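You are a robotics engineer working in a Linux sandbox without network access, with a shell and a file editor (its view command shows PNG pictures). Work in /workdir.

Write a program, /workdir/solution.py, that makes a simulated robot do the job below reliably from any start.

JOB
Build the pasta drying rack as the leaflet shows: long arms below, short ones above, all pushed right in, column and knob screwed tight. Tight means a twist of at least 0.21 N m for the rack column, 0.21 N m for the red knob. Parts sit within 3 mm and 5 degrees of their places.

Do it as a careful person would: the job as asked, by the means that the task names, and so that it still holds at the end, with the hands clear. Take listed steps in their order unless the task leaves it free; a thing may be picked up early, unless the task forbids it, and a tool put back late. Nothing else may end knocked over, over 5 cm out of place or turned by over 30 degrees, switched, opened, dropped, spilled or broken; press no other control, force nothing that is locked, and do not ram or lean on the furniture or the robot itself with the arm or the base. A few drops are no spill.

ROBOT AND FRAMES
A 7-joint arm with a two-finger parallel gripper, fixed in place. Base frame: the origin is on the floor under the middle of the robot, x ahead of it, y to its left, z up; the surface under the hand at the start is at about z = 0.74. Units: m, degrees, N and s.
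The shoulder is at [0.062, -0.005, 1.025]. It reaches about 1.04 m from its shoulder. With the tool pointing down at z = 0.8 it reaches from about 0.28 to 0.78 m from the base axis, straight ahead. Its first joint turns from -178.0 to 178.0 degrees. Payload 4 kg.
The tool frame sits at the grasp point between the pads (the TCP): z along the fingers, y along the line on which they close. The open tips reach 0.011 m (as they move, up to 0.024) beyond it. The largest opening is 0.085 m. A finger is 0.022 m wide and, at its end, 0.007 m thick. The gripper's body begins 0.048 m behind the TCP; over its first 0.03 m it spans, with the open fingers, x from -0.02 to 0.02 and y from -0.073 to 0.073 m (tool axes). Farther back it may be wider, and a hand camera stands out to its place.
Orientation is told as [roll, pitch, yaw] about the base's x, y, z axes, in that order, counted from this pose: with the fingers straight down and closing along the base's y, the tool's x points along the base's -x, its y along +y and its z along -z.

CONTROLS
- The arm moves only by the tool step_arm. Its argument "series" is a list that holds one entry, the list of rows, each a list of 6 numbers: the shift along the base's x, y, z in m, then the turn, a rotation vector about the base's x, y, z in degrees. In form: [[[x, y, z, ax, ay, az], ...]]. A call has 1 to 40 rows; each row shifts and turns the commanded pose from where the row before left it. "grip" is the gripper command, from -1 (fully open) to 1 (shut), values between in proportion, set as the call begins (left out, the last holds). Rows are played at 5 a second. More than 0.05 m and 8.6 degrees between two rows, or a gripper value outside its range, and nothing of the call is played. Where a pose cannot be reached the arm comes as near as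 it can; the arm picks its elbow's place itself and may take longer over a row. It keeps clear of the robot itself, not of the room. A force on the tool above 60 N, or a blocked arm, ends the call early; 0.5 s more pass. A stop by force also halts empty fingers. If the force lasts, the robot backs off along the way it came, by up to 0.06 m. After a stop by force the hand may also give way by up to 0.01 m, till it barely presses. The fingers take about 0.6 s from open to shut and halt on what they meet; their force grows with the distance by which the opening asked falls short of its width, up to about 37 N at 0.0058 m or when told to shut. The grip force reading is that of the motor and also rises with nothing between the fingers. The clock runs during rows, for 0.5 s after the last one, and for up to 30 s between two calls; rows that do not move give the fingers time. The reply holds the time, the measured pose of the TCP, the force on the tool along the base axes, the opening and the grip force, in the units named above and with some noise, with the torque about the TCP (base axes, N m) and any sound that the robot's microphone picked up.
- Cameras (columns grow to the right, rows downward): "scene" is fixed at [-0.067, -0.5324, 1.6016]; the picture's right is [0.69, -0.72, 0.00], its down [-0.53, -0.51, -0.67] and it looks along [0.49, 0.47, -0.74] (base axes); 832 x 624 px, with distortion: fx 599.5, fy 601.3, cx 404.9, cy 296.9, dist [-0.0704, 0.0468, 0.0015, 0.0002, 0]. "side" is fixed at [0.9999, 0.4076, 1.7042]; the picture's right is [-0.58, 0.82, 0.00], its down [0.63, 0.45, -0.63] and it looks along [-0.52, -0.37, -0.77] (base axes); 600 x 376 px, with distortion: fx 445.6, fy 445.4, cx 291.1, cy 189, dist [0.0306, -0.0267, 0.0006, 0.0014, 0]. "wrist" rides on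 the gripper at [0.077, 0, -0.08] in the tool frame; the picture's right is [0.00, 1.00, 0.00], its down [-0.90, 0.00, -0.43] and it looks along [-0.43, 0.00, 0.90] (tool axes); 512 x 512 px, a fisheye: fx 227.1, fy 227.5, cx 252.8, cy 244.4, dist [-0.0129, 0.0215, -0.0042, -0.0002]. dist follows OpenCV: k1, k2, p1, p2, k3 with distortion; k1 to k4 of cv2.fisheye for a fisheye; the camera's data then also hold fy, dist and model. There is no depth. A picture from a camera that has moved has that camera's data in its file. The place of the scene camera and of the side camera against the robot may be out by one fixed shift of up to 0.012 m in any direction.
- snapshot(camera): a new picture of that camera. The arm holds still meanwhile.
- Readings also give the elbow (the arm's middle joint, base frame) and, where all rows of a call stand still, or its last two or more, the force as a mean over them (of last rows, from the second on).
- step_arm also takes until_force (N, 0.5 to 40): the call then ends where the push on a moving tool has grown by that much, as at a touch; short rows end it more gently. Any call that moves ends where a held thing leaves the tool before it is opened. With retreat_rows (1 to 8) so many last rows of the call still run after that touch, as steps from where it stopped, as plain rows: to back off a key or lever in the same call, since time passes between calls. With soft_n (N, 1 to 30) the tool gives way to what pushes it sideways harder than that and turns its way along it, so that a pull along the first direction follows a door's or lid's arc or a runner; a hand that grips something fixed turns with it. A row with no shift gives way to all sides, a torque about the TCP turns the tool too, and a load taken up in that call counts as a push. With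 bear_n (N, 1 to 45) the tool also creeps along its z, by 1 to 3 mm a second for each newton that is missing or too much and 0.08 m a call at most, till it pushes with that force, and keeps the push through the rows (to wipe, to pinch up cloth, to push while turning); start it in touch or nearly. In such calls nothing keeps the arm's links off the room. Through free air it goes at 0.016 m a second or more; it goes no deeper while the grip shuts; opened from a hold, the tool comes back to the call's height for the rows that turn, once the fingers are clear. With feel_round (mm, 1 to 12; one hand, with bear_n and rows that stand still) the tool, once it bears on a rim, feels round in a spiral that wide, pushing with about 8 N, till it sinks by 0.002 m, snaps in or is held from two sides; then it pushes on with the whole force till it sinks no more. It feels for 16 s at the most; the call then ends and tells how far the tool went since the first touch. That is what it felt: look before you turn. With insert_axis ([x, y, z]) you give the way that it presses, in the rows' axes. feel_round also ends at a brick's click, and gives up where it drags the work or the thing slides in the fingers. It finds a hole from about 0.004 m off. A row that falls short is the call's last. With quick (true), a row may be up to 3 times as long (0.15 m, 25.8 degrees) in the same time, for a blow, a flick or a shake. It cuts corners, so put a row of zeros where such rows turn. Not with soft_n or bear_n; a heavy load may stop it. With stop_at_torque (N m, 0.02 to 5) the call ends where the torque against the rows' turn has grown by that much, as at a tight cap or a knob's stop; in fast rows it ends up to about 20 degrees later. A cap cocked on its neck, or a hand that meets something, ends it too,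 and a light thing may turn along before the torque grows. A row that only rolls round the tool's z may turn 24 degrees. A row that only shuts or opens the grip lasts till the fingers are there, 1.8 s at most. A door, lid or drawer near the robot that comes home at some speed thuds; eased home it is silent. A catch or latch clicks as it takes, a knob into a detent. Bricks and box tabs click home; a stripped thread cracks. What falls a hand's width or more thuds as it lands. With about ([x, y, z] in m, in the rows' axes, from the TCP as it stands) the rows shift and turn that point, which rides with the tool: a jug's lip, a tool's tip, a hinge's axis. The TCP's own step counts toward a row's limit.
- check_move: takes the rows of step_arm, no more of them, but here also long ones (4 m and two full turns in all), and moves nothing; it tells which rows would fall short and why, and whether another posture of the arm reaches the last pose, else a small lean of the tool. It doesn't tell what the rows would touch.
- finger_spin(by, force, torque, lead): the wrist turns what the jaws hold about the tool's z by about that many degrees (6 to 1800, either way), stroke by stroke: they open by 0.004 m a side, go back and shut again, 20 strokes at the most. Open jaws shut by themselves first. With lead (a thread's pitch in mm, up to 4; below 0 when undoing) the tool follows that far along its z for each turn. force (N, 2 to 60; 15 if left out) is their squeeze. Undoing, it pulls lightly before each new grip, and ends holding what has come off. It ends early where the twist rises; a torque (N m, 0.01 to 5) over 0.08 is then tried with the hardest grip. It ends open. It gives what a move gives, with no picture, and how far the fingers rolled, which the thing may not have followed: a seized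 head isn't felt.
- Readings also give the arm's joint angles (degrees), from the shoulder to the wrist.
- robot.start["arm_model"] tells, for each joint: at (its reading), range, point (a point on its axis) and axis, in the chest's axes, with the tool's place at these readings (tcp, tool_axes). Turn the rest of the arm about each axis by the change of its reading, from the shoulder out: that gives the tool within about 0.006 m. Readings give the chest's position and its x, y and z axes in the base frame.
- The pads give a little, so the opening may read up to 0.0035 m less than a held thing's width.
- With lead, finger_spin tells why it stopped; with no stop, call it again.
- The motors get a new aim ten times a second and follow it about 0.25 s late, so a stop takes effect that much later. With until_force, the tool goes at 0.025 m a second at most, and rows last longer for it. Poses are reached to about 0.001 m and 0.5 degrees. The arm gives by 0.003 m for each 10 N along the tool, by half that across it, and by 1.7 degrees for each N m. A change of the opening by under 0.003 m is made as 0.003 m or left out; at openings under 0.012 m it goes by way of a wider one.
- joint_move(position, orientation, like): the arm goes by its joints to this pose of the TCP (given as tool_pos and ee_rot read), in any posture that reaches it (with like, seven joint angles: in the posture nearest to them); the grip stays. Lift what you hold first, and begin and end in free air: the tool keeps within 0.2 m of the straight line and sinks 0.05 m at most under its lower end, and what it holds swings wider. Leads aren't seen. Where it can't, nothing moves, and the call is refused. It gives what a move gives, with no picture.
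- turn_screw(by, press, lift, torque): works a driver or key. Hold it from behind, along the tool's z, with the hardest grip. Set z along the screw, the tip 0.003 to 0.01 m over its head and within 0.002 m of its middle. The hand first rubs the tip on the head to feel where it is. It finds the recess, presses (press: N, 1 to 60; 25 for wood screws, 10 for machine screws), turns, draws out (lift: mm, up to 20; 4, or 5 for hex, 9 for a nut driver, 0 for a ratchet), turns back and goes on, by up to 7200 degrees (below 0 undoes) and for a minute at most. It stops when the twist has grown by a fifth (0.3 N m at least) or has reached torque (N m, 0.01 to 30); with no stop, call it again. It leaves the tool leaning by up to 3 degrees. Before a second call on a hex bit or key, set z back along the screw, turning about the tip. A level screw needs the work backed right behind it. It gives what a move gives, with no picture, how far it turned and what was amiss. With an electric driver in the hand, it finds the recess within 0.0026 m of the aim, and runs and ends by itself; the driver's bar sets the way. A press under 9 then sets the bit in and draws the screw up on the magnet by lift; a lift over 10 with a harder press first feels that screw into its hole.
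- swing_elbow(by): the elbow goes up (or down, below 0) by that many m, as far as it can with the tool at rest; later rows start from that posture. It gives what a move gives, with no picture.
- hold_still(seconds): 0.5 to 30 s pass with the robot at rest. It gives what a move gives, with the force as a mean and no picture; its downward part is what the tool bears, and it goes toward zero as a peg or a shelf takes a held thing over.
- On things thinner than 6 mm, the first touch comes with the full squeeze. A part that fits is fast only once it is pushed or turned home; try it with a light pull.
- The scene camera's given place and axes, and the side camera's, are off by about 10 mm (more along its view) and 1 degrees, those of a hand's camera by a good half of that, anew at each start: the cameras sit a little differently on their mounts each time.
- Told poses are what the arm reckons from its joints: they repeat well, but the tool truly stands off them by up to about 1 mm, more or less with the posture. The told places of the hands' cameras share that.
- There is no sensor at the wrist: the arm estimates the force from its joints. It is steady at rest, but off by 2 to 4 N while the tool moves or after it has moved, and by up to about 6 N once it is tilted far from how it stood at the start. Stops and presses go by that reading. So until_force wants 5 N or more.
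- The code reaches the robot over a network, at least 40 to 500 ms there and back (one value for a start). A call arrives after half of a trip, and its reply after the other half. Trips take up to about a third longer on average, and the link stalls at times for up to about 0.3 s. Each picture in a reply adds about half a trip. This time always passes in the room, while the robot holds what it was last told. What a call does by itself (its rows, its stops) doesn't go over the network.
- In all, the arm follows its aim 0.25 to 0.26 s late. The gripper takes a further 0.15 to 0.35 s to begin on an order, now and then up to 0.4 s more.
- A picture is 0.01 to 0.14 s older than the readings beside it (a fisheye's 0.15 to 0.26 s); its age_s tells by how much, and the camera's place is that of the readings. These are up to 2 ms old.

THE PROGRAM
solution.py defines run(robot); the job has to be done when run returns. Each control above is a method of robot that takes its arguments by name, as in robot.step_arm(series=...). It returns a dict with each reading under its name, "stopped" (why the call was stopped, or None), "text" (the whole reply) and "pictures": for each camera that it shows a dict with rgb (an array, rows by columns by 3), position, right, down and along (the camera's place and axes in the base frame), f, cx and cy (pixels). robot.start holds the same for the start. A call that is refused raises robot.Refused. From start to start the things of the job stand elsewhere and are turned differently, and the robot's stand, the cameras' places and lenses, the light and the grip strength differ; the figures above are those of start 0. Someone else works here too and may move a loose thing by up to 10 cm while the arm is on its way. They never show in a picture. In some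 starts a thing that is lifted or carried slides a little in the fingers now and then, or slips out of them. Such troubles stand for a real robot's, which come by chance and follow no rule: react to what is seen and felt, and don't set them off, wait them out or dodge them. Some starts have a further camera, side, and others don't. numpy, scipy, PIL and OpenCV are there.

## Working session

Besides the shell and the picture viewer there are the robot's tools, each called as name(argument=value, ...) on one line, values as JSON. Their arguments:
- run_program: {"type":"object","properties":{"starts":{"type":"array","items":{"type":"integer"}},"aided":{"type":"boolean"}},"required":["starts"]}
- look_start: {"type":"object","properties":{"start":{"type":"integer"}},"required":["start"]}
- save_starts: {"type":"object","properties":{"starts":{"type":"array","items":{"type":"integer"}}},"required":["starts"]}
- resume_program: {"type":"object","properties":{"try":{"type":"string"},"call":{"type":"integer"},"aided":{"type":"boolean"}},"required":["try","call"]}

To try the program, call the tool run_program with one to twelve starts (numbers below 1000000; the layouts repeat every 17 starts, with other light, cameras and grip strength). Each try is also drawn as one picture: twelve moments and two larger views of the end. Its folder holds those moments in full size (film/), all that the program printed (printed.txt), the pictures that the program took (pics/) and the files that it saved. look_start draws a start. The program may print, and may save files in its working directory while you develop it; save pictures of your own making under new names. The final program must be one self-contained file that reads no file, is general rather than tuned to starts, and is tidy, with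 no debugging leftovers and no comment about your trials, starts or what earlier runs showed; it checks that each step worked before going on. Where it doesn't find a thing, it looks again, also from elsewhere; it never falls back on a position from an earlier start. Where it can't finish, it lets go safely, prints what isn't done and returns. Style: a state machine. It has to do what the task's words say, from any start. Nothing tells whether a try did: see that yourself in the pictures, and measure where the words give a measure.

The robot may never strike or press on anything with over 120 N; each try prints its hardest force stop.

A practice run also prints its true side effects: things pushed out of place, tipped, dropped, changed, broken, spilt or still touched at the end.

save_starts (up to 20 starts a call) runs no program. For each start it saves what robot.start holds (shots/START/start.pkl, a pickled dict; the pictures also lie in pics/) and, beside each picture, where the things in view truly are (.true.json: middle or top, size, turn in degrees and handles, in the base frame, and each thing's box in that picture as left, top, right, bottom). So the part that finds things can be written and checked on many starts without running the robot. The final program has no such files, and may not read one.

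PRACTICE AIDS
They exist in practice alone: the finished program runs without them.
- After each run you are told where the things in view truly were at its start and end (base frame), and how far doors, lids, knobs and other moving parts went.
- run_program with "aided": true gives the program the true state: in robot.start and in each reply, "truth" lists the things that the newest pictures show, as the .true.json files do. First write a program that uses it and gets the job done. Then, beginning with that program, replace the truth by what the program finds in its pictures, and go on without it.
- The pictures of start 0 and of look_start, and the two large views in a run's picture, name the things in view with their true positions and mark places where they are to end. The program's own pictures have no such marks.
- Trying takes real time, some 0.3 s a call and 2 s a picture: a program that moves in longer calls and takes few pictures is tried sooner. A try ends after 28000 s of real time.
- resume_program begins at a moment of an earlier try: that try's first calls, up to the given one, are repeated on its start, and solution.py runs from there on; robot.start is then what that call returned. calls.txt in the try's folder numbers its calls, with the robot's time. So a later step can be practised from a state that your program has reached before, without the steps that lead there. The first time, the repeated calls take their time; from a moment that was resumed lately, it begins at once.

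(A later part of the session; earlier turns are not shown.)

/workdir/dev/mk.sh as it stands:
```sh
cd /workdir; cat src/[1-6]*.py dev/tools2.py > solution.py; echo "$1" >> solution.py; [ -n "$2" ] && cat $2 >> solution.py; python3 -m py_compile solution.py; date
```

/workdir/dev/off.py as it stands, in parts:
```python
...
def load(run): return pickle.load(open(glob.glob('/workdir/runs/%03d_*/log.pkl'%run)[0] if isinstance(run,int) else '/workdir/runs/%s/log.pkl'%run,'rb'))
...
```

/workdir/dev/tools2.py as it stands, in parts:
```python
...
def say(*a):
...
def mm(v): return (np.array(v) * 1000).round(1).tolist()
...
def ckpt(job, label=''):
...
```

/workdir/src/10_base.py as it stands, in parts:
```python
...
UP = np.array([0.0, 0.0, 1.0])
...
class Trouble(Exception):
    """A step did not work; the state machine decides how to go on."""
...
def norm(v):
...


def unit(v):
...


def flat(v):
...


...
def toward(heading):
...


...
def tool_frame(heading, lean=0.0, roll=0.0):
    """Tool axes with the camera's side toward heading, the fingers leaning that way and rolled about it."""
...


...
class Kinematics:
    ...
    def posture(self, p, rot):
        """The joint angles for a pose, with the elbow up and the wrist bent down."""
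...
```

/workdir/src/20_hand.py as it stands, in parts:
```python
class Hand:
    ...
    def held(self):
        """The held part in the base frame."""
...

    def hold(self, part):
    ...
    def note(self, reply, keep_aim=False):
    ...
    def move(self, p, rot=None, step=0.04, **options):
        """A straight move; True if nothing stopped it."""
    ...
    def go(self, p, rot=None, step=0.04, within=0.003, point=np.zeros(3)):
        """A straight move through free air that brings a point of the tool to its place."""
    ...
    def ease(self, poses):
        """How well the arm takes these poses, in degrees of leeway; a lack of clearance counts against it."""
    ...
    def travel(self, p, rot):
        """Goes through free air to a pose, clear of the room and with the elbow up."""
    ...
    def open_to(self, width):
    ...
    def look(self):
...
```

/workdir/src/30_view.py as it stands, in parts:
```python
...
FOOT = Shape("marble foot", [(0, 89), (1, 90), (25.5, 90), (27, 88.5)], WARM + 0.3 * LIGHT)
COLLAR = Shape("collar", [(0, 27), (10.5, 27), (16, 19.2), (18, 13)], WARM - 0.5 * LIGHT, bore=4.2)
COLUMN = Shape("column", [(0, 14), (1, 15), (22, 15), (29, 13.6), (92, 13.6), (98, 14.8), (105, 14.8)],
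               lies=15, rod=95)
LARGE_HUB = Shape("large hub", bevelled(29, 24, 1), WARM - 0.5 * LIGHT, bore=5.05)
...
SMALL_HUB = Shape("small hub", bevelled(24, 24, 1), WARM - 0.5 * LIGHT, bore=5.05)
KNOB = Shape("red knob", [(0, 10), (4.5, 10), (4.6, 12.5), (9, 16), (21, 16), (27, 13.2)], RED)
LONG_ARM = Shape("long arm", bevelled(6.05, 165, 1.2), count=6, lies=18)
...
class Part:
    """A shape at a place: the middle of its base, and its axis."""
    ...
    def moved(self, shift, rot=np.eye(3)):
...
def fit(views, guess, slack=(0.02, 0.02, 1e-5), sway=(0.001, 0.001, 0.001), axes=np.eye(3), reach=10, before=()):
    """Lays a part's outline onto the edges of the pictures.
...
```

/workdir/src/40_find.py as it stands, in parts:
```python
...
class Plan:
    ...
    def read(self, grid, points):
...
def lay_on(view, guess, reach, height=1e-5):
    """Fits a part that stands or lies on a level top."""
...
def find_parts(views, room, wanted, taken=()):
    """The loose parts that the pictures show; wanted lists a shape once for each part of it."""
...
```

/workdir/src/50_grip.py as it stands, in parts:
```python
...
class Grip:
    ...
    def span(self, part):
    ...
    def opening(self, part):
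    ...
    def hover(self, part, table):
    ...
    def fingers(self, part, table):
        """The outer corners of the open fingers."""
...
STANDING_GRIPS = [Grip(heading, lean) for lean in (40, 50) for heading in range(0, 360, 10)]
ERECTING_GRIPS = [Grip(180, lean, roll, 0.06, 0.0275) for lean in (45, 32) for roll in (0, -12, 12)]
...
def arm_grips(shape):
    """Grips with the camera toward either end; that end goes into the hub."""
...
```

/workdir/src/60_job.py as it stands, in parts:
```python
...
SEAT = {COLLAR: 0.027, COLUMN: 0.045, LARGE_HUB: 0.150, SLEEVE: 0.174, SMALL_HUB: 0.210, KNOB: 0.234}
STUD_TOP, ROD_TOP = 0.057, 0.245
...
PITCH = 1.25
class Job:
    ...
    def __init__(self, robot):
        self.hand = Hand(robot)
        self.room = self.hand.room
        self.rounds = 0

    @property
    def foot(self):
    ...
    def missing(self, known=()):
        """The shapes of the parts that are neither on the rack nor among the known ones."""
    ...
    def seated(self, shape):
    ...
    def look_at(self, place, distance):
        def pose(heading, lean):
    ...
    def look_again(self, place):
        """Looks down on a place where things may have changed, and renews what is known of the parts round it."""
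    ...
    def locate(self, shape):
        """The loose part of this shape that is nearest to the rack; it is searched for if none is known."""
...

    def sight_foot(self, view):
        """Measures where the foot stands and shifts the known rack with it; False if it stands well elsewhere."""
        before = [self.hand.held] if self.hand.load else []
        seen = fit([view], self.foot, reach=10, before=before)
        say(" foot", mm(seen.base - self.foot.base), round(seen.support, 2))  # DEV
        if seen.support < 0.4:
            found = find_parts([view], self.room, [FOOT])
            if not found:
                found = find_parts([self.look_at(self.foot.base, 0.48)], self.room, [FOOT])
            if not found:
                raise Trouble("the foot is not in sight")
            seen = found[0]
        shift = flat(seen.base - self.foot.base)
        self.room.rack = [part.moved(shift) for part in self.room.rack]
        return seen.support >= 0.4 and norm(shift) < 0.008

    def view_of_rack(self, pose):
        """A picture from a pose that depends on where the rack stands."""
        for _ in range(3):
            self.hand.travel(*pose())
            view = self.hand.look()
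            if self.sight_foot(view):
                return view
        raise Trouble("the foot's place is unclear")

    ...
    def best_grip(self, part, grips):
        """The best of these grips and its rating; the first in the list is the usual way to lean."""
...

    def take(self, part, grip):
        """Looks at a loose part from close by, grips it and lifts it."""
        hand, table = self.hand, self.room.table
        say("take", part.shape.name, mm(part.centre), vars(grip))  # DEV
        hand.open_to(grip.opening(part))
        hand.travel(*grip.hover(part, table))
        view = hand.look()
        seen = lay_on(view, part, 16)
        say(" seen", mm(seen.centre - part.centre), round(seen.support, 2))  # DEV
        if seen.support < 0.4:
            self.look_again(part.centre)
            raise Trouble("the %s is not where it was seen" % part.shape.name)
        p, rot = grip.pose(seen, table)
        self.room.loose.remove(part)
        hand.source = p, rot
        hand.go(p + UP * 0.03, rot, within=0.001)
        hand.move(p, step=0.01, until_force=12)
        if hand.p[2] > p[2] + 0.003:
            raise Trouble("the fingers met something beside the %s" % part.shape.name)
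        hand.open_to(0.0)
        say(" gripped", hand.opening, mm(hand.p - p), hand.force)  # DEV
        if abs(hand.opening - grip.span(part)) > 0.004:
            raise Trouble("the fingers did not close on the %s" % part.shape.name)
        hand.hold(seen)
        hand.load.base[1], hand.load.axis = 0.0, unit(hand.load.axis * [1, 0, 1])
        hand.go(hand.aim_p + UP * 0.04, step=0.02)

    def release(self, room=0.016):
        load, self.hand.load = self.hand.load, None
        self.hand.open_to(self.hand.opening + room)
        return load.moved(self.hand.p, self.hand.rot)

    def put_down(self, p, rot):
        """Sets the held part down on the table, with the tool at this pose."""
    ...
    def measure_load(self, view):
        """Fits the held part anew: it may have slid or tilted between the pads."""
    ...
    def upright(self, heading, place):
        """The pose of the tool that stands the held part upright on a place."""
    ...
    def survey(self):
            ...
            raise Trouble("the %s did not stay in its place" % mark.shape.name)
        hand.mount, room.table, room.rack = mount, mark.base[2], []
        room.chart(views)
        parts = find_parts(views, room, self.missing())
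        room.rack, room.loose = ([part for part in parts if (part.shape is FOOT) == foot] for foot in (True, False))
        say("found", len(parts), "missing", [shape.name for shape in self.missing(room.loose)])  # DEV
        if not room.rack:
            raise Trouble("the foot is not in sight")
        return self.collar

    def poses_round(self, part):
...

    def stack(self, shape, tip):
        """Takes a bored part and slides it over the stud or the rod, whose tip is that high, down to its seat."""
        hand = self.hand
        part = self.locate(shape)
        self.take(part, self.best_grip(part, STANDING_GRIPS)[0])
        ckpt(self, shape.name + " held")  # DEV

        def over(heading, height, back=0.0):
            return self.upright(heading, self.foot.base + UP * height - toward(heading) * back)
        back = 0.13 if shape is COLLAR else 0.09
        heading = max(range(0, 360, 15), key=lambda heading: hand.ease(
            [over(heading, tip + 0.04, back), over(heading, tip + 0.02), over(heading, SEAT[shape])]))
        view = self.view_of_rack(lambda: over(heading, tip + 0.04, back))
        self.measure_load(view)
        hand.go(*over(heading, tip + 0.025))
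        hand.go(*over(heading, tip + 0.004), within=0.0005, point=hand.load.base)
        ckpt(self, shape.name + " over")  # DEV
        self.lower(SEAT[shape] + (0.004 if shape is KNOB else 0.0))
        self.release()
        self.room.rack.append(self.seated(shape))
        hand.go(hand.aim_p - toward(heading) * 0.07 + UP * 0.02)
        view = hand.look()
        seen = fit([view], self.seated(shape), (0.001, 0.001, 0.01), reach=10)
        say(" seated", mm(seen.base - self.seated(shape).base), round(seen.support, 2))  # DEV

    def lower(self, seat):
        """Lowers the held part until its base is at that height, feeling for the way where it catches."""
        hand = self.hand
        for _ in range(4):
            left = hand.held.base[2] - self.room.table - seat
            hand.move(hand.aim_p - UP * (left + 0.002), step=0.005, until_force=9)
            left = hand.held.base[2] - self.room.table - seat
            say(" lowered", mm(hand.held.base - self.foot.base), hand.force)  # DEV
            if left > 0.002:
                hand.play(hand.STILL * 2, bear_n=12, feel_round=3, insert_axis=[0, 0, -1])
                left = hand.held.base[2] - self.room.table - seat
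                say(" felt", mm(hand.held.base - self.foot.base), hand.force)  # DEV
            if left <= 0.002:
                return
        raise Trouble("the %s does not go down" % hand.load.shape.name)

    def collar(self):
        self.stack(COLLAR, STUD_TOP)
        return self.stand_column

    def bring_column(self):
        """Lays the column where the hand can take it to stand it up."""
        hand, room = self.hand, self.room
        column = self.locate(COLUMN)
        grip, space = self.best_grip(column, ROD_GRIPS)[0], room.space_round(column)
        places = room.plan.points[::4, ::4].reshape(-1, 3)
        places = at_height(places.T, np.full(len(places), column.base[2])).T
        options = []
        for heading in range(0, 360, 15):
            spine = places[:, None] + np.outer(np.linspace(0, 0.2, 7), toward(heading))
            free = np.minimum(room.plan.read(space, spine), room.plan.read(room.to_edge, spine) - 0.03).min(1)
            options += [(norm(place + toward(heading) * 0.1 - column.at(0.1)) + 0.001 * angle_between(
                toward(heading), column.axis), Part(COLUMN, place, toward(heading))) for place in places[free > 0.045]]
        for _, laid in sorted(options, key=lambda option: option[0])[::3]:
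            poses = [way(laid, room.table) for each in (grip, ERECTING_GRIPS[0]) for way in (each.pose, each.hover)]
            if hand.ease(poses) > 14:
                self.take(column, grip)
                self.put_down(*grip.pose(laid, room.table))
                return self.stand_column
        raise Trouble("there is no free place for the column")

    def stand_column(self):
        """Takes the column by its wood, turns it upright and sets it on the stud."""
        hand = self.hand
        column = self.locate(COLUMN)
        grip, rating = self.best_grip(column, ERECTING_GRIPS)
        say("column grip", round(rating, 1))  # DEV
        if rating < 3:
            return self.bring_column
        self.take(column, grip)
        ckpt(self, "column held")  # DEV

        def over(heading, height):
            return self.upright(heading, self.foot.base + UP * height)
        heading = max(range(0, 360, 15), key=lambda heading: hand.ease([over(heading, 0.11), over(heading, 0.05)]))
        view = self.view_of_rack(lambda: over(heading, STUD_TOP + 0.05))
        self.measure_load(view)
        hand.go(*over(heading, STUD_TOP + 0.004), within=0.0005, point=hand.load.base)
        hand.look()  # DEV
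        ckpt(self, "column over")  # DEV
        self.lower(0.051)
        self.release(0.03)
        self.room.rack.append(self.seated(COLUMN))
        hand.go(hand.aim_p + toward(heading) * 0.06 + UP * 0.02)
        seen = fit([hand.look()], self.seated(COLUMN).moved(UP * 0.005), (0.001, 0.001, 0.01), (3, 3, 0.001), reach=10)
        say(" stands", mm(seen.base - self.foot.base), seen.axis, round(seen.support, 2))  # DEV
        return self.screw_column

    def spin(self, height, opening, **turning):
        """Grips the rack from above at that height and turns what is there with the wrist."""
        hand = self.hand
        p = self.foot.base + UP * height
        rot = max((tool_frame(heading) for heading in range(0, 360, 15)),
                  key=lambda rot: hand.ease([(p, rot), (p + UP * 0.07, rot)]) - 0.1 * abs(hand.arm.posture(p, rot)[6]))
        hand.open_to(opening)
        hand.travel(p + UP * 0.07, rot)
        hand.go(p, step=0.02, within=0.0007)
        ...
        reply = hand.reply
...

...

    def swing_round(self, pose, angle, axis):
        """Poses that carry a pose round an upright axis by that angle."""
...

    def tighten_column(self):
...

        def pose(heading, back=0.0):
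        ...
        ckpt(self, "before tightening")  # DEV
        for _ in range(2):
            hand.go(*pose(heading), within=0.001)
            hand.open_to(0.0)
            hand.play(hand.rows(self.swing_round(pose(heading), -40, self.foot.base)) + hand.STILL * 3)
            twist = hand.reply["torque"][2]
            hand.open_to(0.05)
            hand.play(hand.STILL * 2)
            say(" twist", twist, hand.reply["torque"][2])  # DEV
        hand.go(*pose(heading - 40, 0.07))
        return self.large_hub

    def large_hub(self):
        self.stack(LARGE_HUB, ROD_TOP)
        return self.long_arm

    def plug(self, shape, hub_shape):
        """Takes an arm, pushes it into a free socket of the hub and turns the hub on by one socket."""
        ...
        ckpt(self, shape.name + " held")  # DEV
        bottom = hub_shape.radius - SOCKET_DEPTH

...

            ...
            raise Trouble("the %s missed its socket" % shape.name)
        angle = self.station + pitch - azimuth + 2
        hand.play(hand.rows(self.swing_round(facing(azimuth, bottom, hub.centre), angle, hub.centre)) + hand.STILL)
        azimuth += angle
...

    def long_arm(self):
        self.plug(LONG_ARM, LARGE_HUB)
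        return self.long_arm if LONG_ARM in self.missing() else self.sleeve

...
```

```bash
cd /workdir && python3 - <<'E'
s=open('src/60_job.py').read()
def cut(a,b):
    global s
    i=s.index(a); j=s.index(b) if b else len(s)
    return i,j
def rep(a,b,new):
    global s
    i,j=cut(a,b); s=s[:i]+new+s[j:]
def sub(old,new):
    global s
    assert s.count(old)==1,(old,s.count(old)); s=s.replace(old,new)
sub("        self.rounds = 0\n","        self.rounds = 0\n        self.station = None\n")
rep("    def sight_foot(","    def view_of_rack(",'''    def centre_rack(self, place):
        shift = flat(place - self.foot.base)
        self.room.rack = [part.moved(shift) for part in self.room.rack]

    def sight_foot(self, view):
        """Checks that the foot stands where it stood; if not, the known rack is shifted with it."""
        seen = fit([view], self.foot, reach=10, before=[self.hand.held] if self.hand.load else [])
        say(" foot", mm(seen.base - self.foot.base), round(seen.support, 2))  # DEV
        if seen.support >= 0.4 and norm(seen.base - self.foot.base) < 0.004:
            if len(self.room.rack) == 1:
                self.centre_rack(seen.base)
            return True
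        if seen.support < 0.4:
            found = (find_parts([view], self.room, [FOOT])
                     or find_parts([self.look_at(self.foot.base, 0.48)], self.room, [FOOT]))
            if not found:
                raise Trouble("the foot is not in sight")
            seen = found[0]
        self.centre_rack(seen.base)
        return False

''')
rep("    def take(","    def release(",'''    def take(self, part, grip):
        """Looks at a loose part from close by, grips it and lifts it."""
        hand, table = self.hand, self.room.table
        say("take", part.shape.name, mm(part.centre), vars(grip))  # DEV
        hand.open_to(grip.opening(part))
        hand.travel(*grip.hover(part, table))
        seen = lay_on(hand.look(), part, 16)
        say(" seen", mm(seen.centre - part.centre), round(seen.support, 2))  # DEV
        if seen.support < 0.4:
            self.look_again(part.centre)
            raise Trouble("the %s is not where it was seen" % part.shape.name)
        p, rot = hand.source = grip.pose(seen, table)
        hand.go(p + UP * 0.03, rot, within=0.001)
        hand.move(p, step=0.01, until_force=12)
        if hand.p[2] < p[2] + 0.003:
            hand.open_to(0.0)
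        say(" gripped", hand.opening, mm(hand.p - p), hand.force)  # DEV
        if abs(hand.opening - grip.span(part)) > 0.004:
            hand.open_to(grip.opening(part))
            hand.go(p + UP * 0.05)
            self.look_again(part.centre)
            raise Trouble("the fingers did not close on the %s" % part.shape.name)
        self.room.loose.remove(part)
        hand.hold(seen)
        hand.load.base[1], hand.load.axis = 0.0, unit(hand.load.axis * [1, 0, 1])
        hand.go(hand.aim_p + UP * 0.04, step=0.02)

''')
sub("        return self.collar\n","        return self.fetch\n")
rep("    def stack(","    def lower(",'''    def fetch(self):
        """Takes the part that the leaflet wants next."""
        shape = self.missing()[0]
        part = self.locate(shape)
        grips = ERECTING_GRIPS if shape is COLUMN else arm_grips(shape) if shape.lies else STANDING_GRIPS
        grip, rating = self.best_grip(part, grips)
        say("rating", round(rating, 1))  # DEV
        if shape is COLUMN and rating < 3:
            return self.bring_column
        self.take(part, grip)
        return self.stand_column if shape is COLUMN else self.plug if shape.lies else self.stack

    def stack(self):
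        """Slides the held part over the stud or the rod, down to its seat."""
        hand, shape = self.hand, self.hand.load.shape
        tip, back = (STUD_TOP, 0.13) if shape is COLLAR else (ROD_TOP, 0.09)

        def over(heading, height, back=0.0):
            return self.upright(heading, self.foot.base + UP * height - toward(heading) * back)
        heading = max(range(0, 360, 15), key=lambda heading: hand.ease(
            [over(heading, tip + 0.04, back), over(heading, tip + 0.02), over(heading, SEAT[shape])]))
        view = self.view_of_rack(lambda: over(heading, tip + 0.04, back))
        self.measure_load(view)
        hand.go(*over(heading, tip + 0.025))
        hand.go(*over(heading, tip + 0.004), within=0.0005, point=hand.load.base)
        ckpt(self, shape.name + " over")  # DEV
        self.lower(SEAT[shape] + (0.004 if shape is KNOB else 0.0), tip)
        self.release()
        self.room.rack.append(self.seated(shape))
        hand.go(hand.aim_p - toward(heading) * 0.07 + UP * 0.02)
        seen = fit([hand.look()], self.seated(shape), (0.002, 0.002, 0.01), reach=10)
        say(" seated", mm(seen.base - self.seated(shape).base), round(seen.support, 2))  # DEV
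        if seen.support > 0.5:
            self.centre_rack(seen.base)
        return self.screw_knob if shape is KNOB else self.fetch

''')
sub("    def lower(self, seat):","    def lower(self, seat, tip):")
sub('''        raise Trouble("the %s does not go down" % hand.load.shape.name)''','''        hand.move(hand.aim_p + UP * (self.room.table + tip + 0.02 - hand.held.base[2]), step=0.01)
        raise Trouble("the %s does not go down" % hand.load.shape.name)''')
rep("    def collar(","    def bring_column(","")
sub('''                self.put_down(*grip.pose(laid, room.table))
                return self.stand_column''','''                self.put_down(*grip.pose(laid, room.table))
                return self.fetch''')
rep("    def stand_column(","        def over(heading, height):\n            return self.upright(heading, self.foot.base + UP * height)\n",'''    def stand_column(self):
        """Turns the held column upright and sets it on the stud."""
        hand = self.hand

''')
sub("self.lower(0.051)","self.lower(0.051, STUD_TOP)")
rep("    def spin(","    def swing_round(",'''    def spin(self, height, opening, turns, **turning):
        """Grips the rack from above at that height and screws what is there down with the wrist."""
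        hand = self.hand
        p = self.foot.base + UP * height
        rot = max((tool_frame(heading) for heading in range(0, 360, 15)),
                  key=lambda rot: hand.ease([(p, rot), (p + UP * 0.07, rot)]) - 0.1 * abs(hand.arm.posture(p, rot)[6]))
        hand.open_to(opening)
        hand.travel(p + UP * 0.07, rot)
        hand.look()  # DEV
        hand.go(p, step=0.02, within=0.0007)
        left = 360 * turns
        for _ in range(6):
            reply = hand.robot.finger_spin(by=min(left, 1800), lead=PITCH, **turning)
            hand.note(reply)
            say(" spin", {k: v for k, v in reply.items() if k not in hand.robot.start}, reply["stopped"], reply["text"].split("chest axes")[1][60:])  # DEV
            left -= abs(reply["fingers rolled"])
            if reply["stopped"] or left < 45:
                break
        hand.open_to(opening)
        hand.go(hand.aim_p + UP * 0.07)
        return reply

    def screw_column(self):
        self.spin(0.225, 0.03, 4.8, force=40)
        return self.tighten_column

''')
rep("        for _ in range(2):\n            hand.go(*pose(heading), within=0.001)","    def plug(",'''        for _ in range(2):
            hand.go(*pose(heading + 8), within=0.001)
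            hand.move(*pose(heading))
            twists = [hand.reply["torque"][2]]
            hand.open_to(0.0)
            twists.append(hand.reply["torque"][2])
            for step in self.swing_round(pose(heading), -40, self.foot.base):
                hand.move(*step)
                twists.append(hand.reply["torque"][2])
            force = hand.force  # DEV
            hand.open_to(0.05)
            say(" twist", twists, hand.reply["torque"][2], force - hand.force)  # DEV
        hand.go(*pose(heading - 40, 0.07))
        return self.fetch

''')
rep("    def plug(","        bottom = hub_shape.radius",'''    def plug(self):
        """Pushes the held arm into a free socket of its hub and turns the hub on by one socket."""
        hand, shape = self.hand, self.hand.load.shape
        hub_shape, pitch = LARGE_HUB if shape is LONG_ARM else SMALL_HUB, 360 / shape.count
        if hand.load.axis[0] < 0:
            hand.load = Part(shape, hand.load.top, -hand.load.axis)
''')
sub("        angle = self.station + pitch - azimuth + 2\n","        angle = self.station + pitch - azimuth + 2 if len(placed) < shape.count - 1 else 1.0\n")
rep("\n    def long_arm(",None,'''        return self.fetch

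    def screw_knob(self):
        self.spin(0.262, 0.05, 8, force=30, torque=0.35)
        self.look_at(self.foot.base, 0.5)
        return None

    def put_back(self):
        """Returns the held part to where it was taken."""
        self.put_down(*self.hand.source)
        return self.fetch

    def search(self):
        """Looks for a part that has left the fingers."""
        ckpt(self, "dropped at %s" % self.hand.p)  # DEV
        self.look_again(self.hand.p)
        return self.fetch

    def run(self, state):
        failures = Counter()
        while state:
            ckpt(self, "STATE " + state.__name__)  # DEV
            try:
                state = state()
            except Trouble as trouble:
                print("Trouble: %s." % trouble)
                say("TROUBLE", trouble)  # DEV
                step = len(self.room.rack)
                failures[step] += 1
                if failures[step] > 4:
                    return
                if isinstance(trouble, Dropped):
                    state = self.search
                elif self.hand.load and failures[step] % 2 == 0:
                    state = self.put_back
''')
open('src/60_job.py','w').write(s)
E
sh dev/mk.sh "ALL_CKPT=True"
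```

```text
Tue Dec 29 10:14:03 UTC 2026
```

run_program(starts=[1,7], aided=true)

```text
start 1: the program ran to its end; ended at 446 s after 179 calls; force stops 0; side effects: pt low hub is still touched; picture: runs/021_start1/film.png
truly, at the start (base frame, m): marble foot middle [0.492, 0.412, 0.768], turned -80.0 degrees; dark foot collar middle [0.699, 0.102, 0.749], turned 42.0 degrees; large hub middle [0.533, 0.011, 0.752], turned -18.0 degrees; long rack arm middle [0.2, 0.678, 0.758], turned -79.0 degrees; long rack arm middle [0.208, 0.641, 0.758], turned -79.0 degrees; long rack arm middle [0.215, 0.604, 0.758], turned -79.0 degrees; long rack arm middle [0.223, 0.567, 0.758], turned -79.0 degrees; long rack arm middle [0.23, 0.529, 0.758], turned -79.0 degrees; long rack arm middle [0.238, 0.492, 0.758], turned -79.0 degrees; spacer sleeve middle [0.855, 0.289, 0.758], turned -39.0 degrees; small hub middle [0.645, 0.041, 0.752], turned -171.0 degrees; short rack arm middle [0.551, 0.216, 0.758], turned -16.0 degrees; short rack arm middle [0.588, 0.206, 0.758], turned -16.0 degrees; short rack arm middle [0.624, 0.195, 0.758], turned -16.0 degrees; short rack arm middle [0.661, 0.185, 0.758], turned -16.0 degrees; rack column middle [0.895, 0.144, 0.754], turned 87.0 degrees
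truly, at the end (base frame, m): marble foot middle [0.491, 0.413, 0.768], turned -80.0 degrees; dark foot collar middle [0.492, 0.413, 0.776], turned 80.0 degrees; large hub middle [0.36, 0.295, 0.984], turned -92.0 degrees; long rack arm middle [0.2, 0.678, 0.758], turned -79.0 degrees; long rack arm middle [0.208, 0.641, 0.758], turned -79.0 degrees; long rack arm middle [0.215, 0.604, 0.758], turned -79.0 degrees; long rack arm middle [0.223, 0.567, 0.758], turned -79.0 degrees; long rack arm middle [0.23, 0.529, 0.758], turned -79.0 degrees; long rack arm middle [0.238, 0.492, 0.758], turned -79.0 degrees; spacer sleeve middle [0.855, 0.289, 0.758], turned -39.0 degrees; small hub middle [0.645, 0.041, 0.752], turned -171.0 degrees; short rack arm middle [0.551, 0.216, 0.758], turned -16.0 degrees; short rack arm middle [0.588, 0.206, 0.758], turned -16.0 degrees; short rack arm middle [0.624, 0.195, 0.758], turned -16.0 degrees; short rack arm middle [0.661, 0.185, 0.758], turned -16.0 degrees; rack column middle [0.491, 0.413, 0.885], turned -89.0 degrees
Trouble: the arm finds no way to the pose.
Trouble: the arm finds no way to the pose.
Trouble: the arm finds no way to the pose.
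Trouble: the arm finds no way to the pose.
Trouble: the arm finds no way to the pose.
t 445.4 calls 179

start 7: the program ran to its end; ended at 1141 s after 521 calls; force stops 0; side effects: none; picture: runs/021_start7/film.png
truly, at the start (base frame, m): marble foot middle [0.487, 0.221, 0.768], turned -57.0 degrees; dark foot collar middle [0.55, -0.341, 0.749], turned 8.0 degrees; large hub middle [0.382, -0.068, 0.752], turned -141.0 degrees; long rack arm middle [0.45, 0.621, 0.758], turned -89.0 degrees; long rack arm middle [0.45, 0.583, 0.758], turned -89.0 degrees; long rack arm middle [0.451, 0.545, 0.758], turned -89.0 degrees; long rack arm middle [0.452, 0.507, 0.758], turned -89.0 degrees; long rack arm middle [0.452, 0.469, 0.758], turned -89.0 degrees; long rack arm middle [0.453, 0.431, 0.758], turned -89.0 degrees; spacer sleeve middle [0.659, -0.354, 0.758], turned -27.0 degrees; small hub middle [0.442, 0.046, 0.752], turned -43.0 degrees; short rack arm middle [0.498, -0.126, 0.758], turned -84.0 degrees; short rack arm middle [0.502, -0.164, 0.758], turned -84.0 degrees; short rack arm middle [0.506, -0.202, 0.758], turned -84.0 degrees; short rack arm middle [0.51, -0.24, 0.758], turned -84.0 degrees; rack column middle [0.623, -0.16, 0.754], turned -79.0 degrees
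truly, at the end (base frame, m): marble foot middle [0.487, 0.221, 0.768], turned -58.0 degrees; dark foot collar middle [0.487, 0.221, 0.776], turned 56.0 degrees; large hub middle [0.487, 0.221, 0.902], turned 94.0 degrees; long rack arm middle [0.493, 0.127, 0.9], turned 4.0 degrees; long rack arm middle [0.572, 0.18, 0.9], turned 65.0 degrees; long rack arm middle [0.584, 0.171, 0.767], turned 68.0 degrees; long rack arm middle [0.566, 0.273, 0.899], turned 124.0 degrees; long rack arm middle [0.483, 0.316, 0.9], turned 2.0 degrees; long rack arm middle [0.403, 0.265, 0.9], turned 62.0 degrees; spacer sleeve middle [0.487, 0.221, 0.932], turned 59.0 degrees; small hub middle [1.012, -0.419, 0.764], turned 151.0 degrees; short rack arm middle [0.498, -0.127, 0.758], turned -85.0 degrees; short rack arm middle [0.502, -0.165, 0.758], turned -85.0 degrees; short rack arm middle [0.506, -0.202, 0.758], turned -84.0 degrees; short rack arm middle [0.509, -0.24, 0.758], turned -84.0 degrees; rack column middle [0.487, 0.221, 0.885], turned 126.0 degrees
Trouble: the long arm missed its socket.
Trouble: the long arm missed its socket.
Trouble: the long arm missed its socket.
Trouble: the long arm missed its socket.
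Trouble: the long arm missed its socket.
Trouble: the long arm missed its socket.
Trouble: a move was stopped: stopped in row 12: the held thing left the tool; the commanded pose is now the measured one.
Trouble: the small hub slipped out of the fingers.
Trouble: the small hub is not where it was seen.
Trouble: the small hub is nowhere to be seen.
Trouble: the small hub is nowhere to be seen.
t 1140.7 calls 521
```

```bash
cd /workdir; grep -v CKPT runs/021_start1/notes.txt | cut -c1-260 | sed -n '14,60p'; grep -n "out of reach\|REFUSED" runs/021_start1/trace.txt | grep -v swing_elbow | cut -c1-400 | head -8
```

```text
[49]  gripped 0.0099 [-0.7, -0.3, -0.3] [-1.55  0.09 -1.32]
[58] look again [822.0, 101.7, 755.1] [('column', [823.0, 100.1, 755.2])]
[58] rating 14.4
[58] take column [823.0, 100.1, 755.2] {'heading': 180, 'lean': 45, 'roll': 0, 'length': 0.06, 'width': 0.0275}
[62]  seen [-2.0, 1.0, -0.0] 0.91
[65]  gripped 0.0279 [-0.2, 0.2, -0.3] [-0.11 -0.49 -0.38]
[68]  foot [-0.5, -0.2, -0.0] 0.67
[68]  in hand [0.2, 0.8, 0.1] [0.1, 0.7, 0.1] 0.95
[74]  lowered [-0.2, -0.8, 49.3] [-1.21  0.17  2.71]
[77]  stands [-0.6, 1.1, 49.2] [ 0.006 -0.017  1.   ] 0.94
[83]  spin {'mean force': [-1.23, 0.71, 1.81], 'fingers rolled': 890.0, 'strokes': 6} None s rolled: 890.0
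strokes: 6
[84]  spin {'mean force': [-1.74, 1.88, 0.77], 'fingers rolled': 720.0, 'strokes': 5} None s rolled: 720.0
strokes: 5
[85]  spin {'mean force': [-0.49, 1.1, -0.94], 'fingers rolled': 118.0, 'strokes': 2} None s rolled: 118.0
strokes: 2
[91]  foot [1.5, 0.4, -0.0] 0.51
[91]  column [0.1, -0.5, 43.5] 0.84
[104]  twist [-0.11, -0.2, -0.09, 0.04, 0.12, 0.26, 0.13, 0.18, 0.22, 0.29, 0.33] -0.11 [ 1.   -2.41  0.68]
[117]  twist [-0.12, -0.05, -0.11, 0.23, 0.3, 0.37, 0.22, -0.02, 0.17, 0.31, 0.4] -0.02 [ 0.8  -3.94  0.67]
[118] rating 18.2
[118] take large hub [533.6, 10.9, 752.2] {'heading': 300, 'lean': 40, 'roll': 0.0, 'length': None, 'width': None}
[122]  seen [-0.1, 0.4, 0.0] 0.96
[125]  gripped 0.058 [-0.3, 0.1, -0.3] [-1.   -1.34 -0.34]
[128]    fell short 0 [  47.2   48.1    6.5   53.7   -2.8  117.5 -175.3]
[130]    fell short 1 [  47.2   48.4    6.6   53.2   -2.8  117.7 -175.2]
[131] TROUBLE the arm finds no way to the pose
[133]    fell short 0 [  47.2   48.7    6.6   52.7   -2.8  117.9 -175.2]
[135]    fell short 1 [  47.3   48.7    6.7   52.6   -2.7  117.6 -175.4]
[136] TROUBLE the arm finds no way to the pose
[143] look again [533.0, 10.8, 751.5] [('large hub', [534.1, 10.0, 752.2]), ('small hub', [645.7, 40.4, 752.2])]
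[143] rating 21.8
[143] take large hub [534.1, 10.0, 752.2] {'heading': 300, 'lean': 40, 'roll': 0.0, 'length': None, 'width': None}
[146]  seen [0.3, 0.6, 0.0] 0.96
[149]  gripped 0.058 [-0.3, -0.2, 0.1] [-1.27 -0.96 -0.77]
[152]    fell short 0 [  47.2   48.     6.4   54.1   -2.7  117.4 -175.2]
[154]    fell short 1 [  47.1   48.4    6.4   53.4   -2.7  117.7 -175.2]
[155] TROUBLE the arm finds no way to the pose
[157]    fell short 0 [  47.3   48.3    6.5   53.4   -2.6  117.5 -175.4]
[159]    fell short 1 [  47.2   48.7    6.5   52.8   -2.6  117.7 -175.3]
[160] TROUBLE the arm finds no way to the pose
[167] look again [534.2, 9.7, 752.3] [('large hub', [534.8, 9.8, 752.2]), ('small hub', [645.4, 40.6, 752.2])]
[167] rating 21.8
[167] take large hub [534.8, 9.8, 752.2] {'heading': 300, 'lean': 40, 'roll': 0.0, 'length': None, 'width': None}
[170]  seen [0.3, 0.4, 0.0] 0.96
[173]  gripped 0.058 [-0.0, 0.1, 0.1] [-1.94  0.04 -0.89]
[176]    fell short 0 [  47.5   48.3    6.9   54.5   -2.7  117.6 -175.2]
178:127 step_arm {'series': (21, [27.5, 464.4, 244.7, 10.7, -2.8, -74.2])} -> t 373.3 [0.3632, 0.2995, 1.0016] [1.1, 39.1, 46.7] F [0.9, -0.2, 2.7] T [0.05, -0.28, -0.05] op 0.058 39.0 q [47, 48, 6, 54, -3, 118, -175] out of reach, approached as far as the arm can: row 14 (row 14: joint 6, 7 at its end (1 is at the shoulder); short by 0.04 m and 1.0 degrees)
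181:129 step_arm {'series': (8, [195.5, 179.8, 49.1, -1.2, -0.1, -1.0])} -> t 374.9 [0.3654, 0.2998, 1.0006] [1.1, 39.1, 46.7] F [1.0, 0.4, 2.9] T [0.07, -0.25, -0.12] op 0.058 38.4 q [47, 48, 7, 53, -3, 118, -175] out of reach, approached as far as the arm can: row 1 (row 1: joint 6, 7 at its end (1 is at the shoulder); short by 0.039 m and 0.0 degrees)
184:131 joint_move REFUSED it found no way there; nothing moved
187:132 step_arm {'series': (8, [193.7, 179.3, 49.9, -1.2, -0.1, -1.0])} -> t 376.7 [0.366, 0.3013, 1.0007] [1.1, 39.1, 46.7] F [1.4, 0.6, 2.1] T [-0.02, -0.09, -0.31] op 0.058 38.5 q [47, 49, 7, 53, -3, 118, -175] out of reach, approached as far as the arm can: row 1 (row 1: joint 6, 7 at its end (1 is at the shoulder); short by 0.039 m and 0.0 degrees)
190:134 step_arm {'series': (8, [193.0, 177.7, 49.9, -1.2, -0.1, -1.0])} -> t 378.3 [0.3669, 0.3024, 0.9993] [0.7, 38.7, 46.4] F [1.1, 0.9, 1.8] T [0.03, -0.01, -0.22] op 0.058 38.4 q [47, 49, 7, 53, -3, 118, -175] out of reach, approached as far as the arm can: row 1 (row 1: joint 6, 7 at its end (1 is at the shoulder); short by 0.038 m and 0.0 degrees)
193:136 joint_move REFUSED it found no way there; nothing moved
217:151 step_arm {'series': (21, [26.4, 465.0, 245.1, 10.7, -2.8, -74.2])} -> t 408.0 [0.3625, 0.2979, 1.0011] [1.2, 39.4, 46.8] F [-0.1, 0.6, 2.1] T [0.0, -0.24, -0.01] op 0.058 38.5 q [47, 48, 6, 54, -3, 118, -175] out of reach, approached as far as the arm can: row 14 (row 14: joint 6, 7 at its end (1 is at the shoulder); short by 0.042 m and 0.0 degrees)
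220:153 step_arm {'series': (8, [196.3, 181.2, 50.0, -1.0, -0.3, -1.0])} -> t 409.7 [0.3643, 0.2989, 1.0004] [1.2, 39.4, 46.8] F [0.0, 0.4, 1.8] T [-0.04, -0.12, -0.03] op 0.058 38.5 q [47, 48, 6, 53, -3, 118, -175] out of reach, approached as far as the arm can: row 1 (row 1: joint 6, 7 at its end (1 is at the shoulder); short by 0.04 m and 0.0 degrees)
```

```bash
cd /workdir && grep -v CKPT runs/021_start7/notes.txt | cut -c1-230 | sed -n '18,175p'
```

```text
[59]  seen [0.3, -0.4, -0.0] 0.89
[62]  gripped 0.0101 [-0.1, 0.2, 0.0] [ 1.22 -0.41  1.37]
[70] look again [748.7, -245.3, 753.5] [('column', [749.2, -248.1, 754.7]), ('spacer sleeve', [594.8, -377.9, 757.7])]
[70] rating 19.1
[70] take column [749.2, -248.1, 754.7] {'heading': 180, 'lean': 45, 'roll': 0, 'length': 0.06, 'width': 0.0275}
[74]  seen [-1.0, -0.7, -0.0] 0.93
[77]  gripped 0.0285 [0.1, -0.4, -0.5] [ 1.34 -0.25  1.2 ]
[81]  foot [-0.1, -0.0, -0.0] 0.62
[81]  in hand [1.5, -1.6, -2.7] [1.4, -1.5, -2.7] 0.96
[87]  lowered [-1.0, 0.0, 56.0] [ 0.2 -0.1  0. ]
[88]  felt [1.9, -1.3, 48.0] [ 0.24 -0.3   6.26]
[91]  stands [0.4, -1.1, 49.2] [-0.005  0.011  1.   ] 0.82
[96]  spin {'mean force': [0.14, -0.2, 0.59], 'fingers rolled': 930.0, 'strokes': 6} None s rolled: 930.0
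strokes: 6
[97]  spin {'mean force': [1.58, 0.41, -0.07], 'fingers rolled': 608.0, 'strokes': 6} None s rolled: 608.0
strokes: 6
[98]  spin {'mean force': [0.24, 1.14, 0.24], 'fingers rolled': 131.0, 'strokes': 5} it turns too hard, or the strokes slip, at about 0.16 N m s rolled: 131.0
strokes: 5
stopped: it turns too hard, or the strokes slip, at about 0.16 N m
[103]  foot [0.6, -0.6, -0.0] 0.45
[103]  column [-0.0, -0.4, 44.0] 0.81
[116]  twist [-0.23, -0.39, -0.02, 0.24, 0.62, 0.39, 0.45, 0.27, 0.17, 0.37, 0.51] -0.4 [ 0.66 -0.62 -0.31]
[130]  twist [-0.18, 0.2, 0.1, 0.13, 0.18, 0.34, 0.15, 0.03, 0.2, 0.41, 0.34] -0.03 [ 3.76 -1.05  0.11]
[131] rating -12.0
[131] take large hub [380.0, -68.0, 751.7] {'heading': 100, 'lean': 40, 'roll': 0.0, 'length': None, 'width': None}
[134]  seen [1.3, -0.8, 0.0] 0.96
[137]  gripped 0.0581 [-0.9, -0.1, 0.3] [0.96 0.35 2.24]
[140]  foot [-1.6, -1.6, -0.0] 0.86
[140]  in hand [-0.2, -0.1, -0.4] [-0.2, -0.1, -0.4] 0.44
[144]  lowered [0.3, -0.2, 149.4] [0.64 1.05 4.6 ]
[147]  seated [-0.4, 0.4, -0.7] 0.74
[147] rating 22.6
[147] take long arm [451.4, 428.6, 757.7] {'heading': 180, 'lean': 20, 'roll': 0, 'length': 0.1, 'width': None}
[150]  seen [1.1, 1.9, -0.0] 0.79
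[153]  gripped 0.0121 [0.2, -0.5, 0.4] [1.72 0.66 2.26]
[156]  foot [-0.7, 0.4, -0.0] 0.82
[157]  hub [-0.1, 1.2, -0.3] 0.93 station 270 azimuth 269.0
[159]  in hand [-0.4, 0.5, -2.7] 0.77
[159]  hub near [0.1, -1.2, -0.0] 0.77
[164]  in 12.4 -2.858094902132548
[166]  pushed 12.4 -6.729273486934335
[169]  arm out by -1.2 droop -3.6 0.69
[169] rating 20.1
[169] take long arm [451.1, 468.6, 757.7] {'heading': 180, 'lean': 20, 'roll': 0, 'length': 0.1, 'width': None}
[172]  seen [1.1, -0.4, -0.0] 0.88
[175]  gripped 0.0121 [0.5, -0.8, 0.7] [ 0.66 -0.63  2.73]
[178]  foot [-0.5, 0.4, -0.0] 0.83
[179]  hub [0.1, 0.7, 0.2] 0.87 station 270 azimuth 273.0
[181]  in hand [-0.4, -0.4, -2.6] 0.78
[181]  hub near [0.0, -1.2, -0.0] 0.76
[184]  in 12.2 -2.9710783865226063
[186]  pushed 12.3 -3.3229423443961426
[189]  arm out by -1.7 droop -4.9 0.62
[189] rating 19.3
[189] take long arm [450.3, 506.8, 757.7] {'heading': 0, 'lean': 20, 'roll': 0, 'length': np.float64(0.065), 'width': None}
[193]  seen [0.4, -1.2, -0.0] 0.9
[196]  gripped 0.0121 [-0.2, -0.4, -0.1] [ 1.22 -0.18  0.78]
[200]  foot [-0.8, 0.5, -0.0] 0.81
[201]  hub [-0.1, 0.9, -0.1] 0.86 station 270 azimuth 273.0
[203]  in hand [-0.4, 0.8, -3.3] 0.67
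[203]  hub near [0.0, -0.9, -0.0] 0.76
[206]  in 31.4 -0.8407723927980143
[207] TROUBLE the long arm missed its socket
[210]  foot [-0.4, 0.1, -0.0] 0.81
[211]  hub [0.3, 0.9, 0.0] 0.87 station 270 azimuth 275.0
[213]  in hand [-0.3, 1.5, -3.4] 0.7
[213]  hub near [-0.3, -0.8, -0.0] 0.76
[216]  in 31.5 -1.6897828339692167
[217] TROUBLE the long arm missed its socket
[225] look again [451.2, 505.4, 756.5] [('long arm', [452.0, 506.1, 757.7]), ('long arm', [449.8, 582.7, 757.7]), ('long arm', [450.2, 544.6, 757.7]), ('long arm', [449.5, 621.0, 757.7])]
[225] rating 23.1
[225] take long arm [452.0, 506.1, 757.7] {'heading': 0, 'lean': 20, 'roll': 0, 'length': np.float64(0.065), 'width': None}
[229]  seen [-0.3, -0.7, -0.0] 0.91
[232]  gripped 0.0121 [0.6, -0.3, -0.3] [0.93 0.1  1.22]
[236]  foot [-0.7, 0.8, -0.0] 0.83
[237]  hub [0.2, 1.2, 0.1] 0.88 station 270 azimuth 276.0
[239]  in hand [-0.4, 1.6, -2.1] 0.7
[239]  hub near [-0.1, -0.9, -0.0] 0.76
[241]  in 14.8 -5.5575842440107985
[243]  pushed 14.1 -8.728829088990981
[246]  arm out by -0.6 droop -3.6 0.71
[246] rating 19.9
[246] take long arm [450.2, 544.6, 757.7] {'heading': 0, 'lean': 20, 'roll': 0, 'length': np.float64(0.065), 'width': None}
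[249]  seen [0.2, -0.8, -0.0] 0.9
[252]  gripped 0.0121 [-0.4, -0.6, 0.4] [ 0.85 -0.5   2.41]
[256]  foot [-0.5, 0.7, -0.0] 0.83
[257]  hub [0.2, 1.6, 0.1] 0.84 station 270 azimuth 273.0
[259]  in hand [0.1, 0.1, -0.7] 0.38
[259]  hub near [-0.0, -1.5, -0.0] 0.73
[261]  in 16.0 -5.781286864698235
[263]  pushed 14.8 -8.992293119478209
[266]  arm out by -0.2 droop -0.0 0.29
[266] rating 20.4
[266] take long arm [449.8, 582.7, 757.7] {'heading': 0, 'lean': 20, 'roll': 0, 'length': np.float64(0.065), 'width': None}
[269]  seen [0.3, -1.1, -0.0] 0.9
[272]  gripped 0.0121 [0.1, -0.2, -0.0] [ 1.63 -0.11  2.27]
[276]  foot [-0.8, 0.3, -0.0] 0.75
[277]  hub [0.0, 1.7, -0.1] 0.87 station 270 azimuth 285.0
[279]  in hand [-1.0, 0.8, -3.1] 0.71
[279]  hub near [-0.3, -1.6, -0.0] 0.75
[282]  in 32.0 -1.9595917942265422
[283] TROUBLE the long arm missed its socket
[286]  foot [-0.4, 0.5, -0.0] 0.78
[287]  hub [0.0, 1.5, -0.1] 0.88 station 270 azimuth 289.0
[289]  in hand [-1.1, 0.7, -3.0] 0.72
[289]  hub near [-0.4, -1.3, -0.0] 0.73
[294]  in 31.6 -1.167179106164896
[295] TROUBLE the long arm missed its socket
[303] look again [450.7, 581.3, 759.5] [('long arm', [450.3, 581.6, 757.7]), ('long arm', [449.8, 620.8, 757.7])]
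[303] rating 24.2
[303] take long arm [450.3, 581.6, 757.7] {'heading': 0, 'lean': 20, 'roll': 0, 'length': np.float64(0.065), 'width': None}
[306]  seen [0.1, -0.5, -0.0] 0.85
[309]  gripped 0.0121 [-0.0, -0.1, -0.3] [1.25 0.12 0.77]
[313]  foot [-0.8, 0.8, -0.0] 0.75
[314]  hub [-0.1, 1.4, -0.3] 0.89 station 270 azimuth 290.0
[316]  in hand [-1.3, 1.4, -1.5] 0.57
[316]  hub near [-0.6, -1.2, -0.0] 0.73
[318]  in 31.9 -0.7006236298018126
[319] TROUBLE the long arm missed its socket
[322]  foot [-0.5, 0.5, -0.0] 0.77
[323]  hub [-0.1, 1.5, -0.2] 0.89 station 270 azimuth 292.0
[325]  in hand [-1.2, 1.7, -1.8] 0.6
[325]  hub near [-0.4, -1.4, -0.0] 0.7
[330]  in 15.1 -4.8120581765117025
[332]  pushed 14.5 -6.949884403338444
[335]  arm out by 0.0 droop -3.8 0.69
[335] rating 19.2
[335] take long arm [449.8, 620.8, 757.7] {'heading': 0, 'lean': 20, 'roll': 0, 'length': np.float64(0.065), 'width': None}
[339]  seen [-0.4, -0.7, -0.0] 0.88
[343]  gripped 0.0121 [-0.5, 0.5, 0.1] [0.24 0.52 1.6 ]
[347]  foot [-1.0, 0.7, -0.0] 0.76
[348]  hub [-0.0, 1.8, -0.2] 0.87 station 270 azimuth 271.0
[350]  in hand [-0.4, 2.3, -3.0] 0.79
[350]  hub near [0.1, -1.7, -0.0] 0.73
[352]  in 32.3 -0.3051900304781023
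[353] TROUBLE the long arm missed its socket
[355]  foot [-0.8, 0.6, -0.0] 0.75
[356]  hub [0.1, 2.1, -0.2] 0.89 station 270 azimuth 273.0
[358]  in hand [-0.4, 2.1, -2.2] 0.84
[358]  hub near [-0.0, -1.9, -0.0] 0.75
[363]  in 15.4 -5.818219279698
[365]  pushed 14.4 -9.208004014457199
[368]  arm out by 1.4 droop -1.0 0.75
[368] rating 13.1
[368] take spacer sleeve [594.8, -377.9, 757.7] {'heading': 350, 'lean': 40, 'roll': 0.0, 'length': None, 'width': None}
[371]  seen [-0.6, -1.2, -0.0] 0.89
[374]  gripped 0.0269 [0.4, 0.5, 0.6] [ 0.9   0.45 -0.49]
[378]  foot [-0.9, -1.9, -0.0] 0.58
[378]  in hand [-0.2, 0.7, -0.3] [-0.2, 0.7, -0.3] 0.6
[381]  lowered [-0.5, 0.1, 233.4] [ 0.8 -0.9  3.2]
[382]  felt [1.0, -0.2, 174.2] [0.05 0.22 7.36]
[385]  seated [0.5, -0.9, 0.2] 0.38
[385] rating -5.6
[385] take small hub [440.5, 45.6, 751.7] {'heading': 50, 'lean': 50, 'roll': 0.0, 'length': None, 'width': None}
[389]  seen [0.8, -0.9, -0.0] 0.93
[392]  gripped 0.0476 [0.5, 0.7, -0.5] [0.72 0.55 2.34]
[393]    route 21 -10.8
[394] TROUBLE a move was stopped: stopped in row 12: the held thing left the tool; the commanded pose is now the measured one
```

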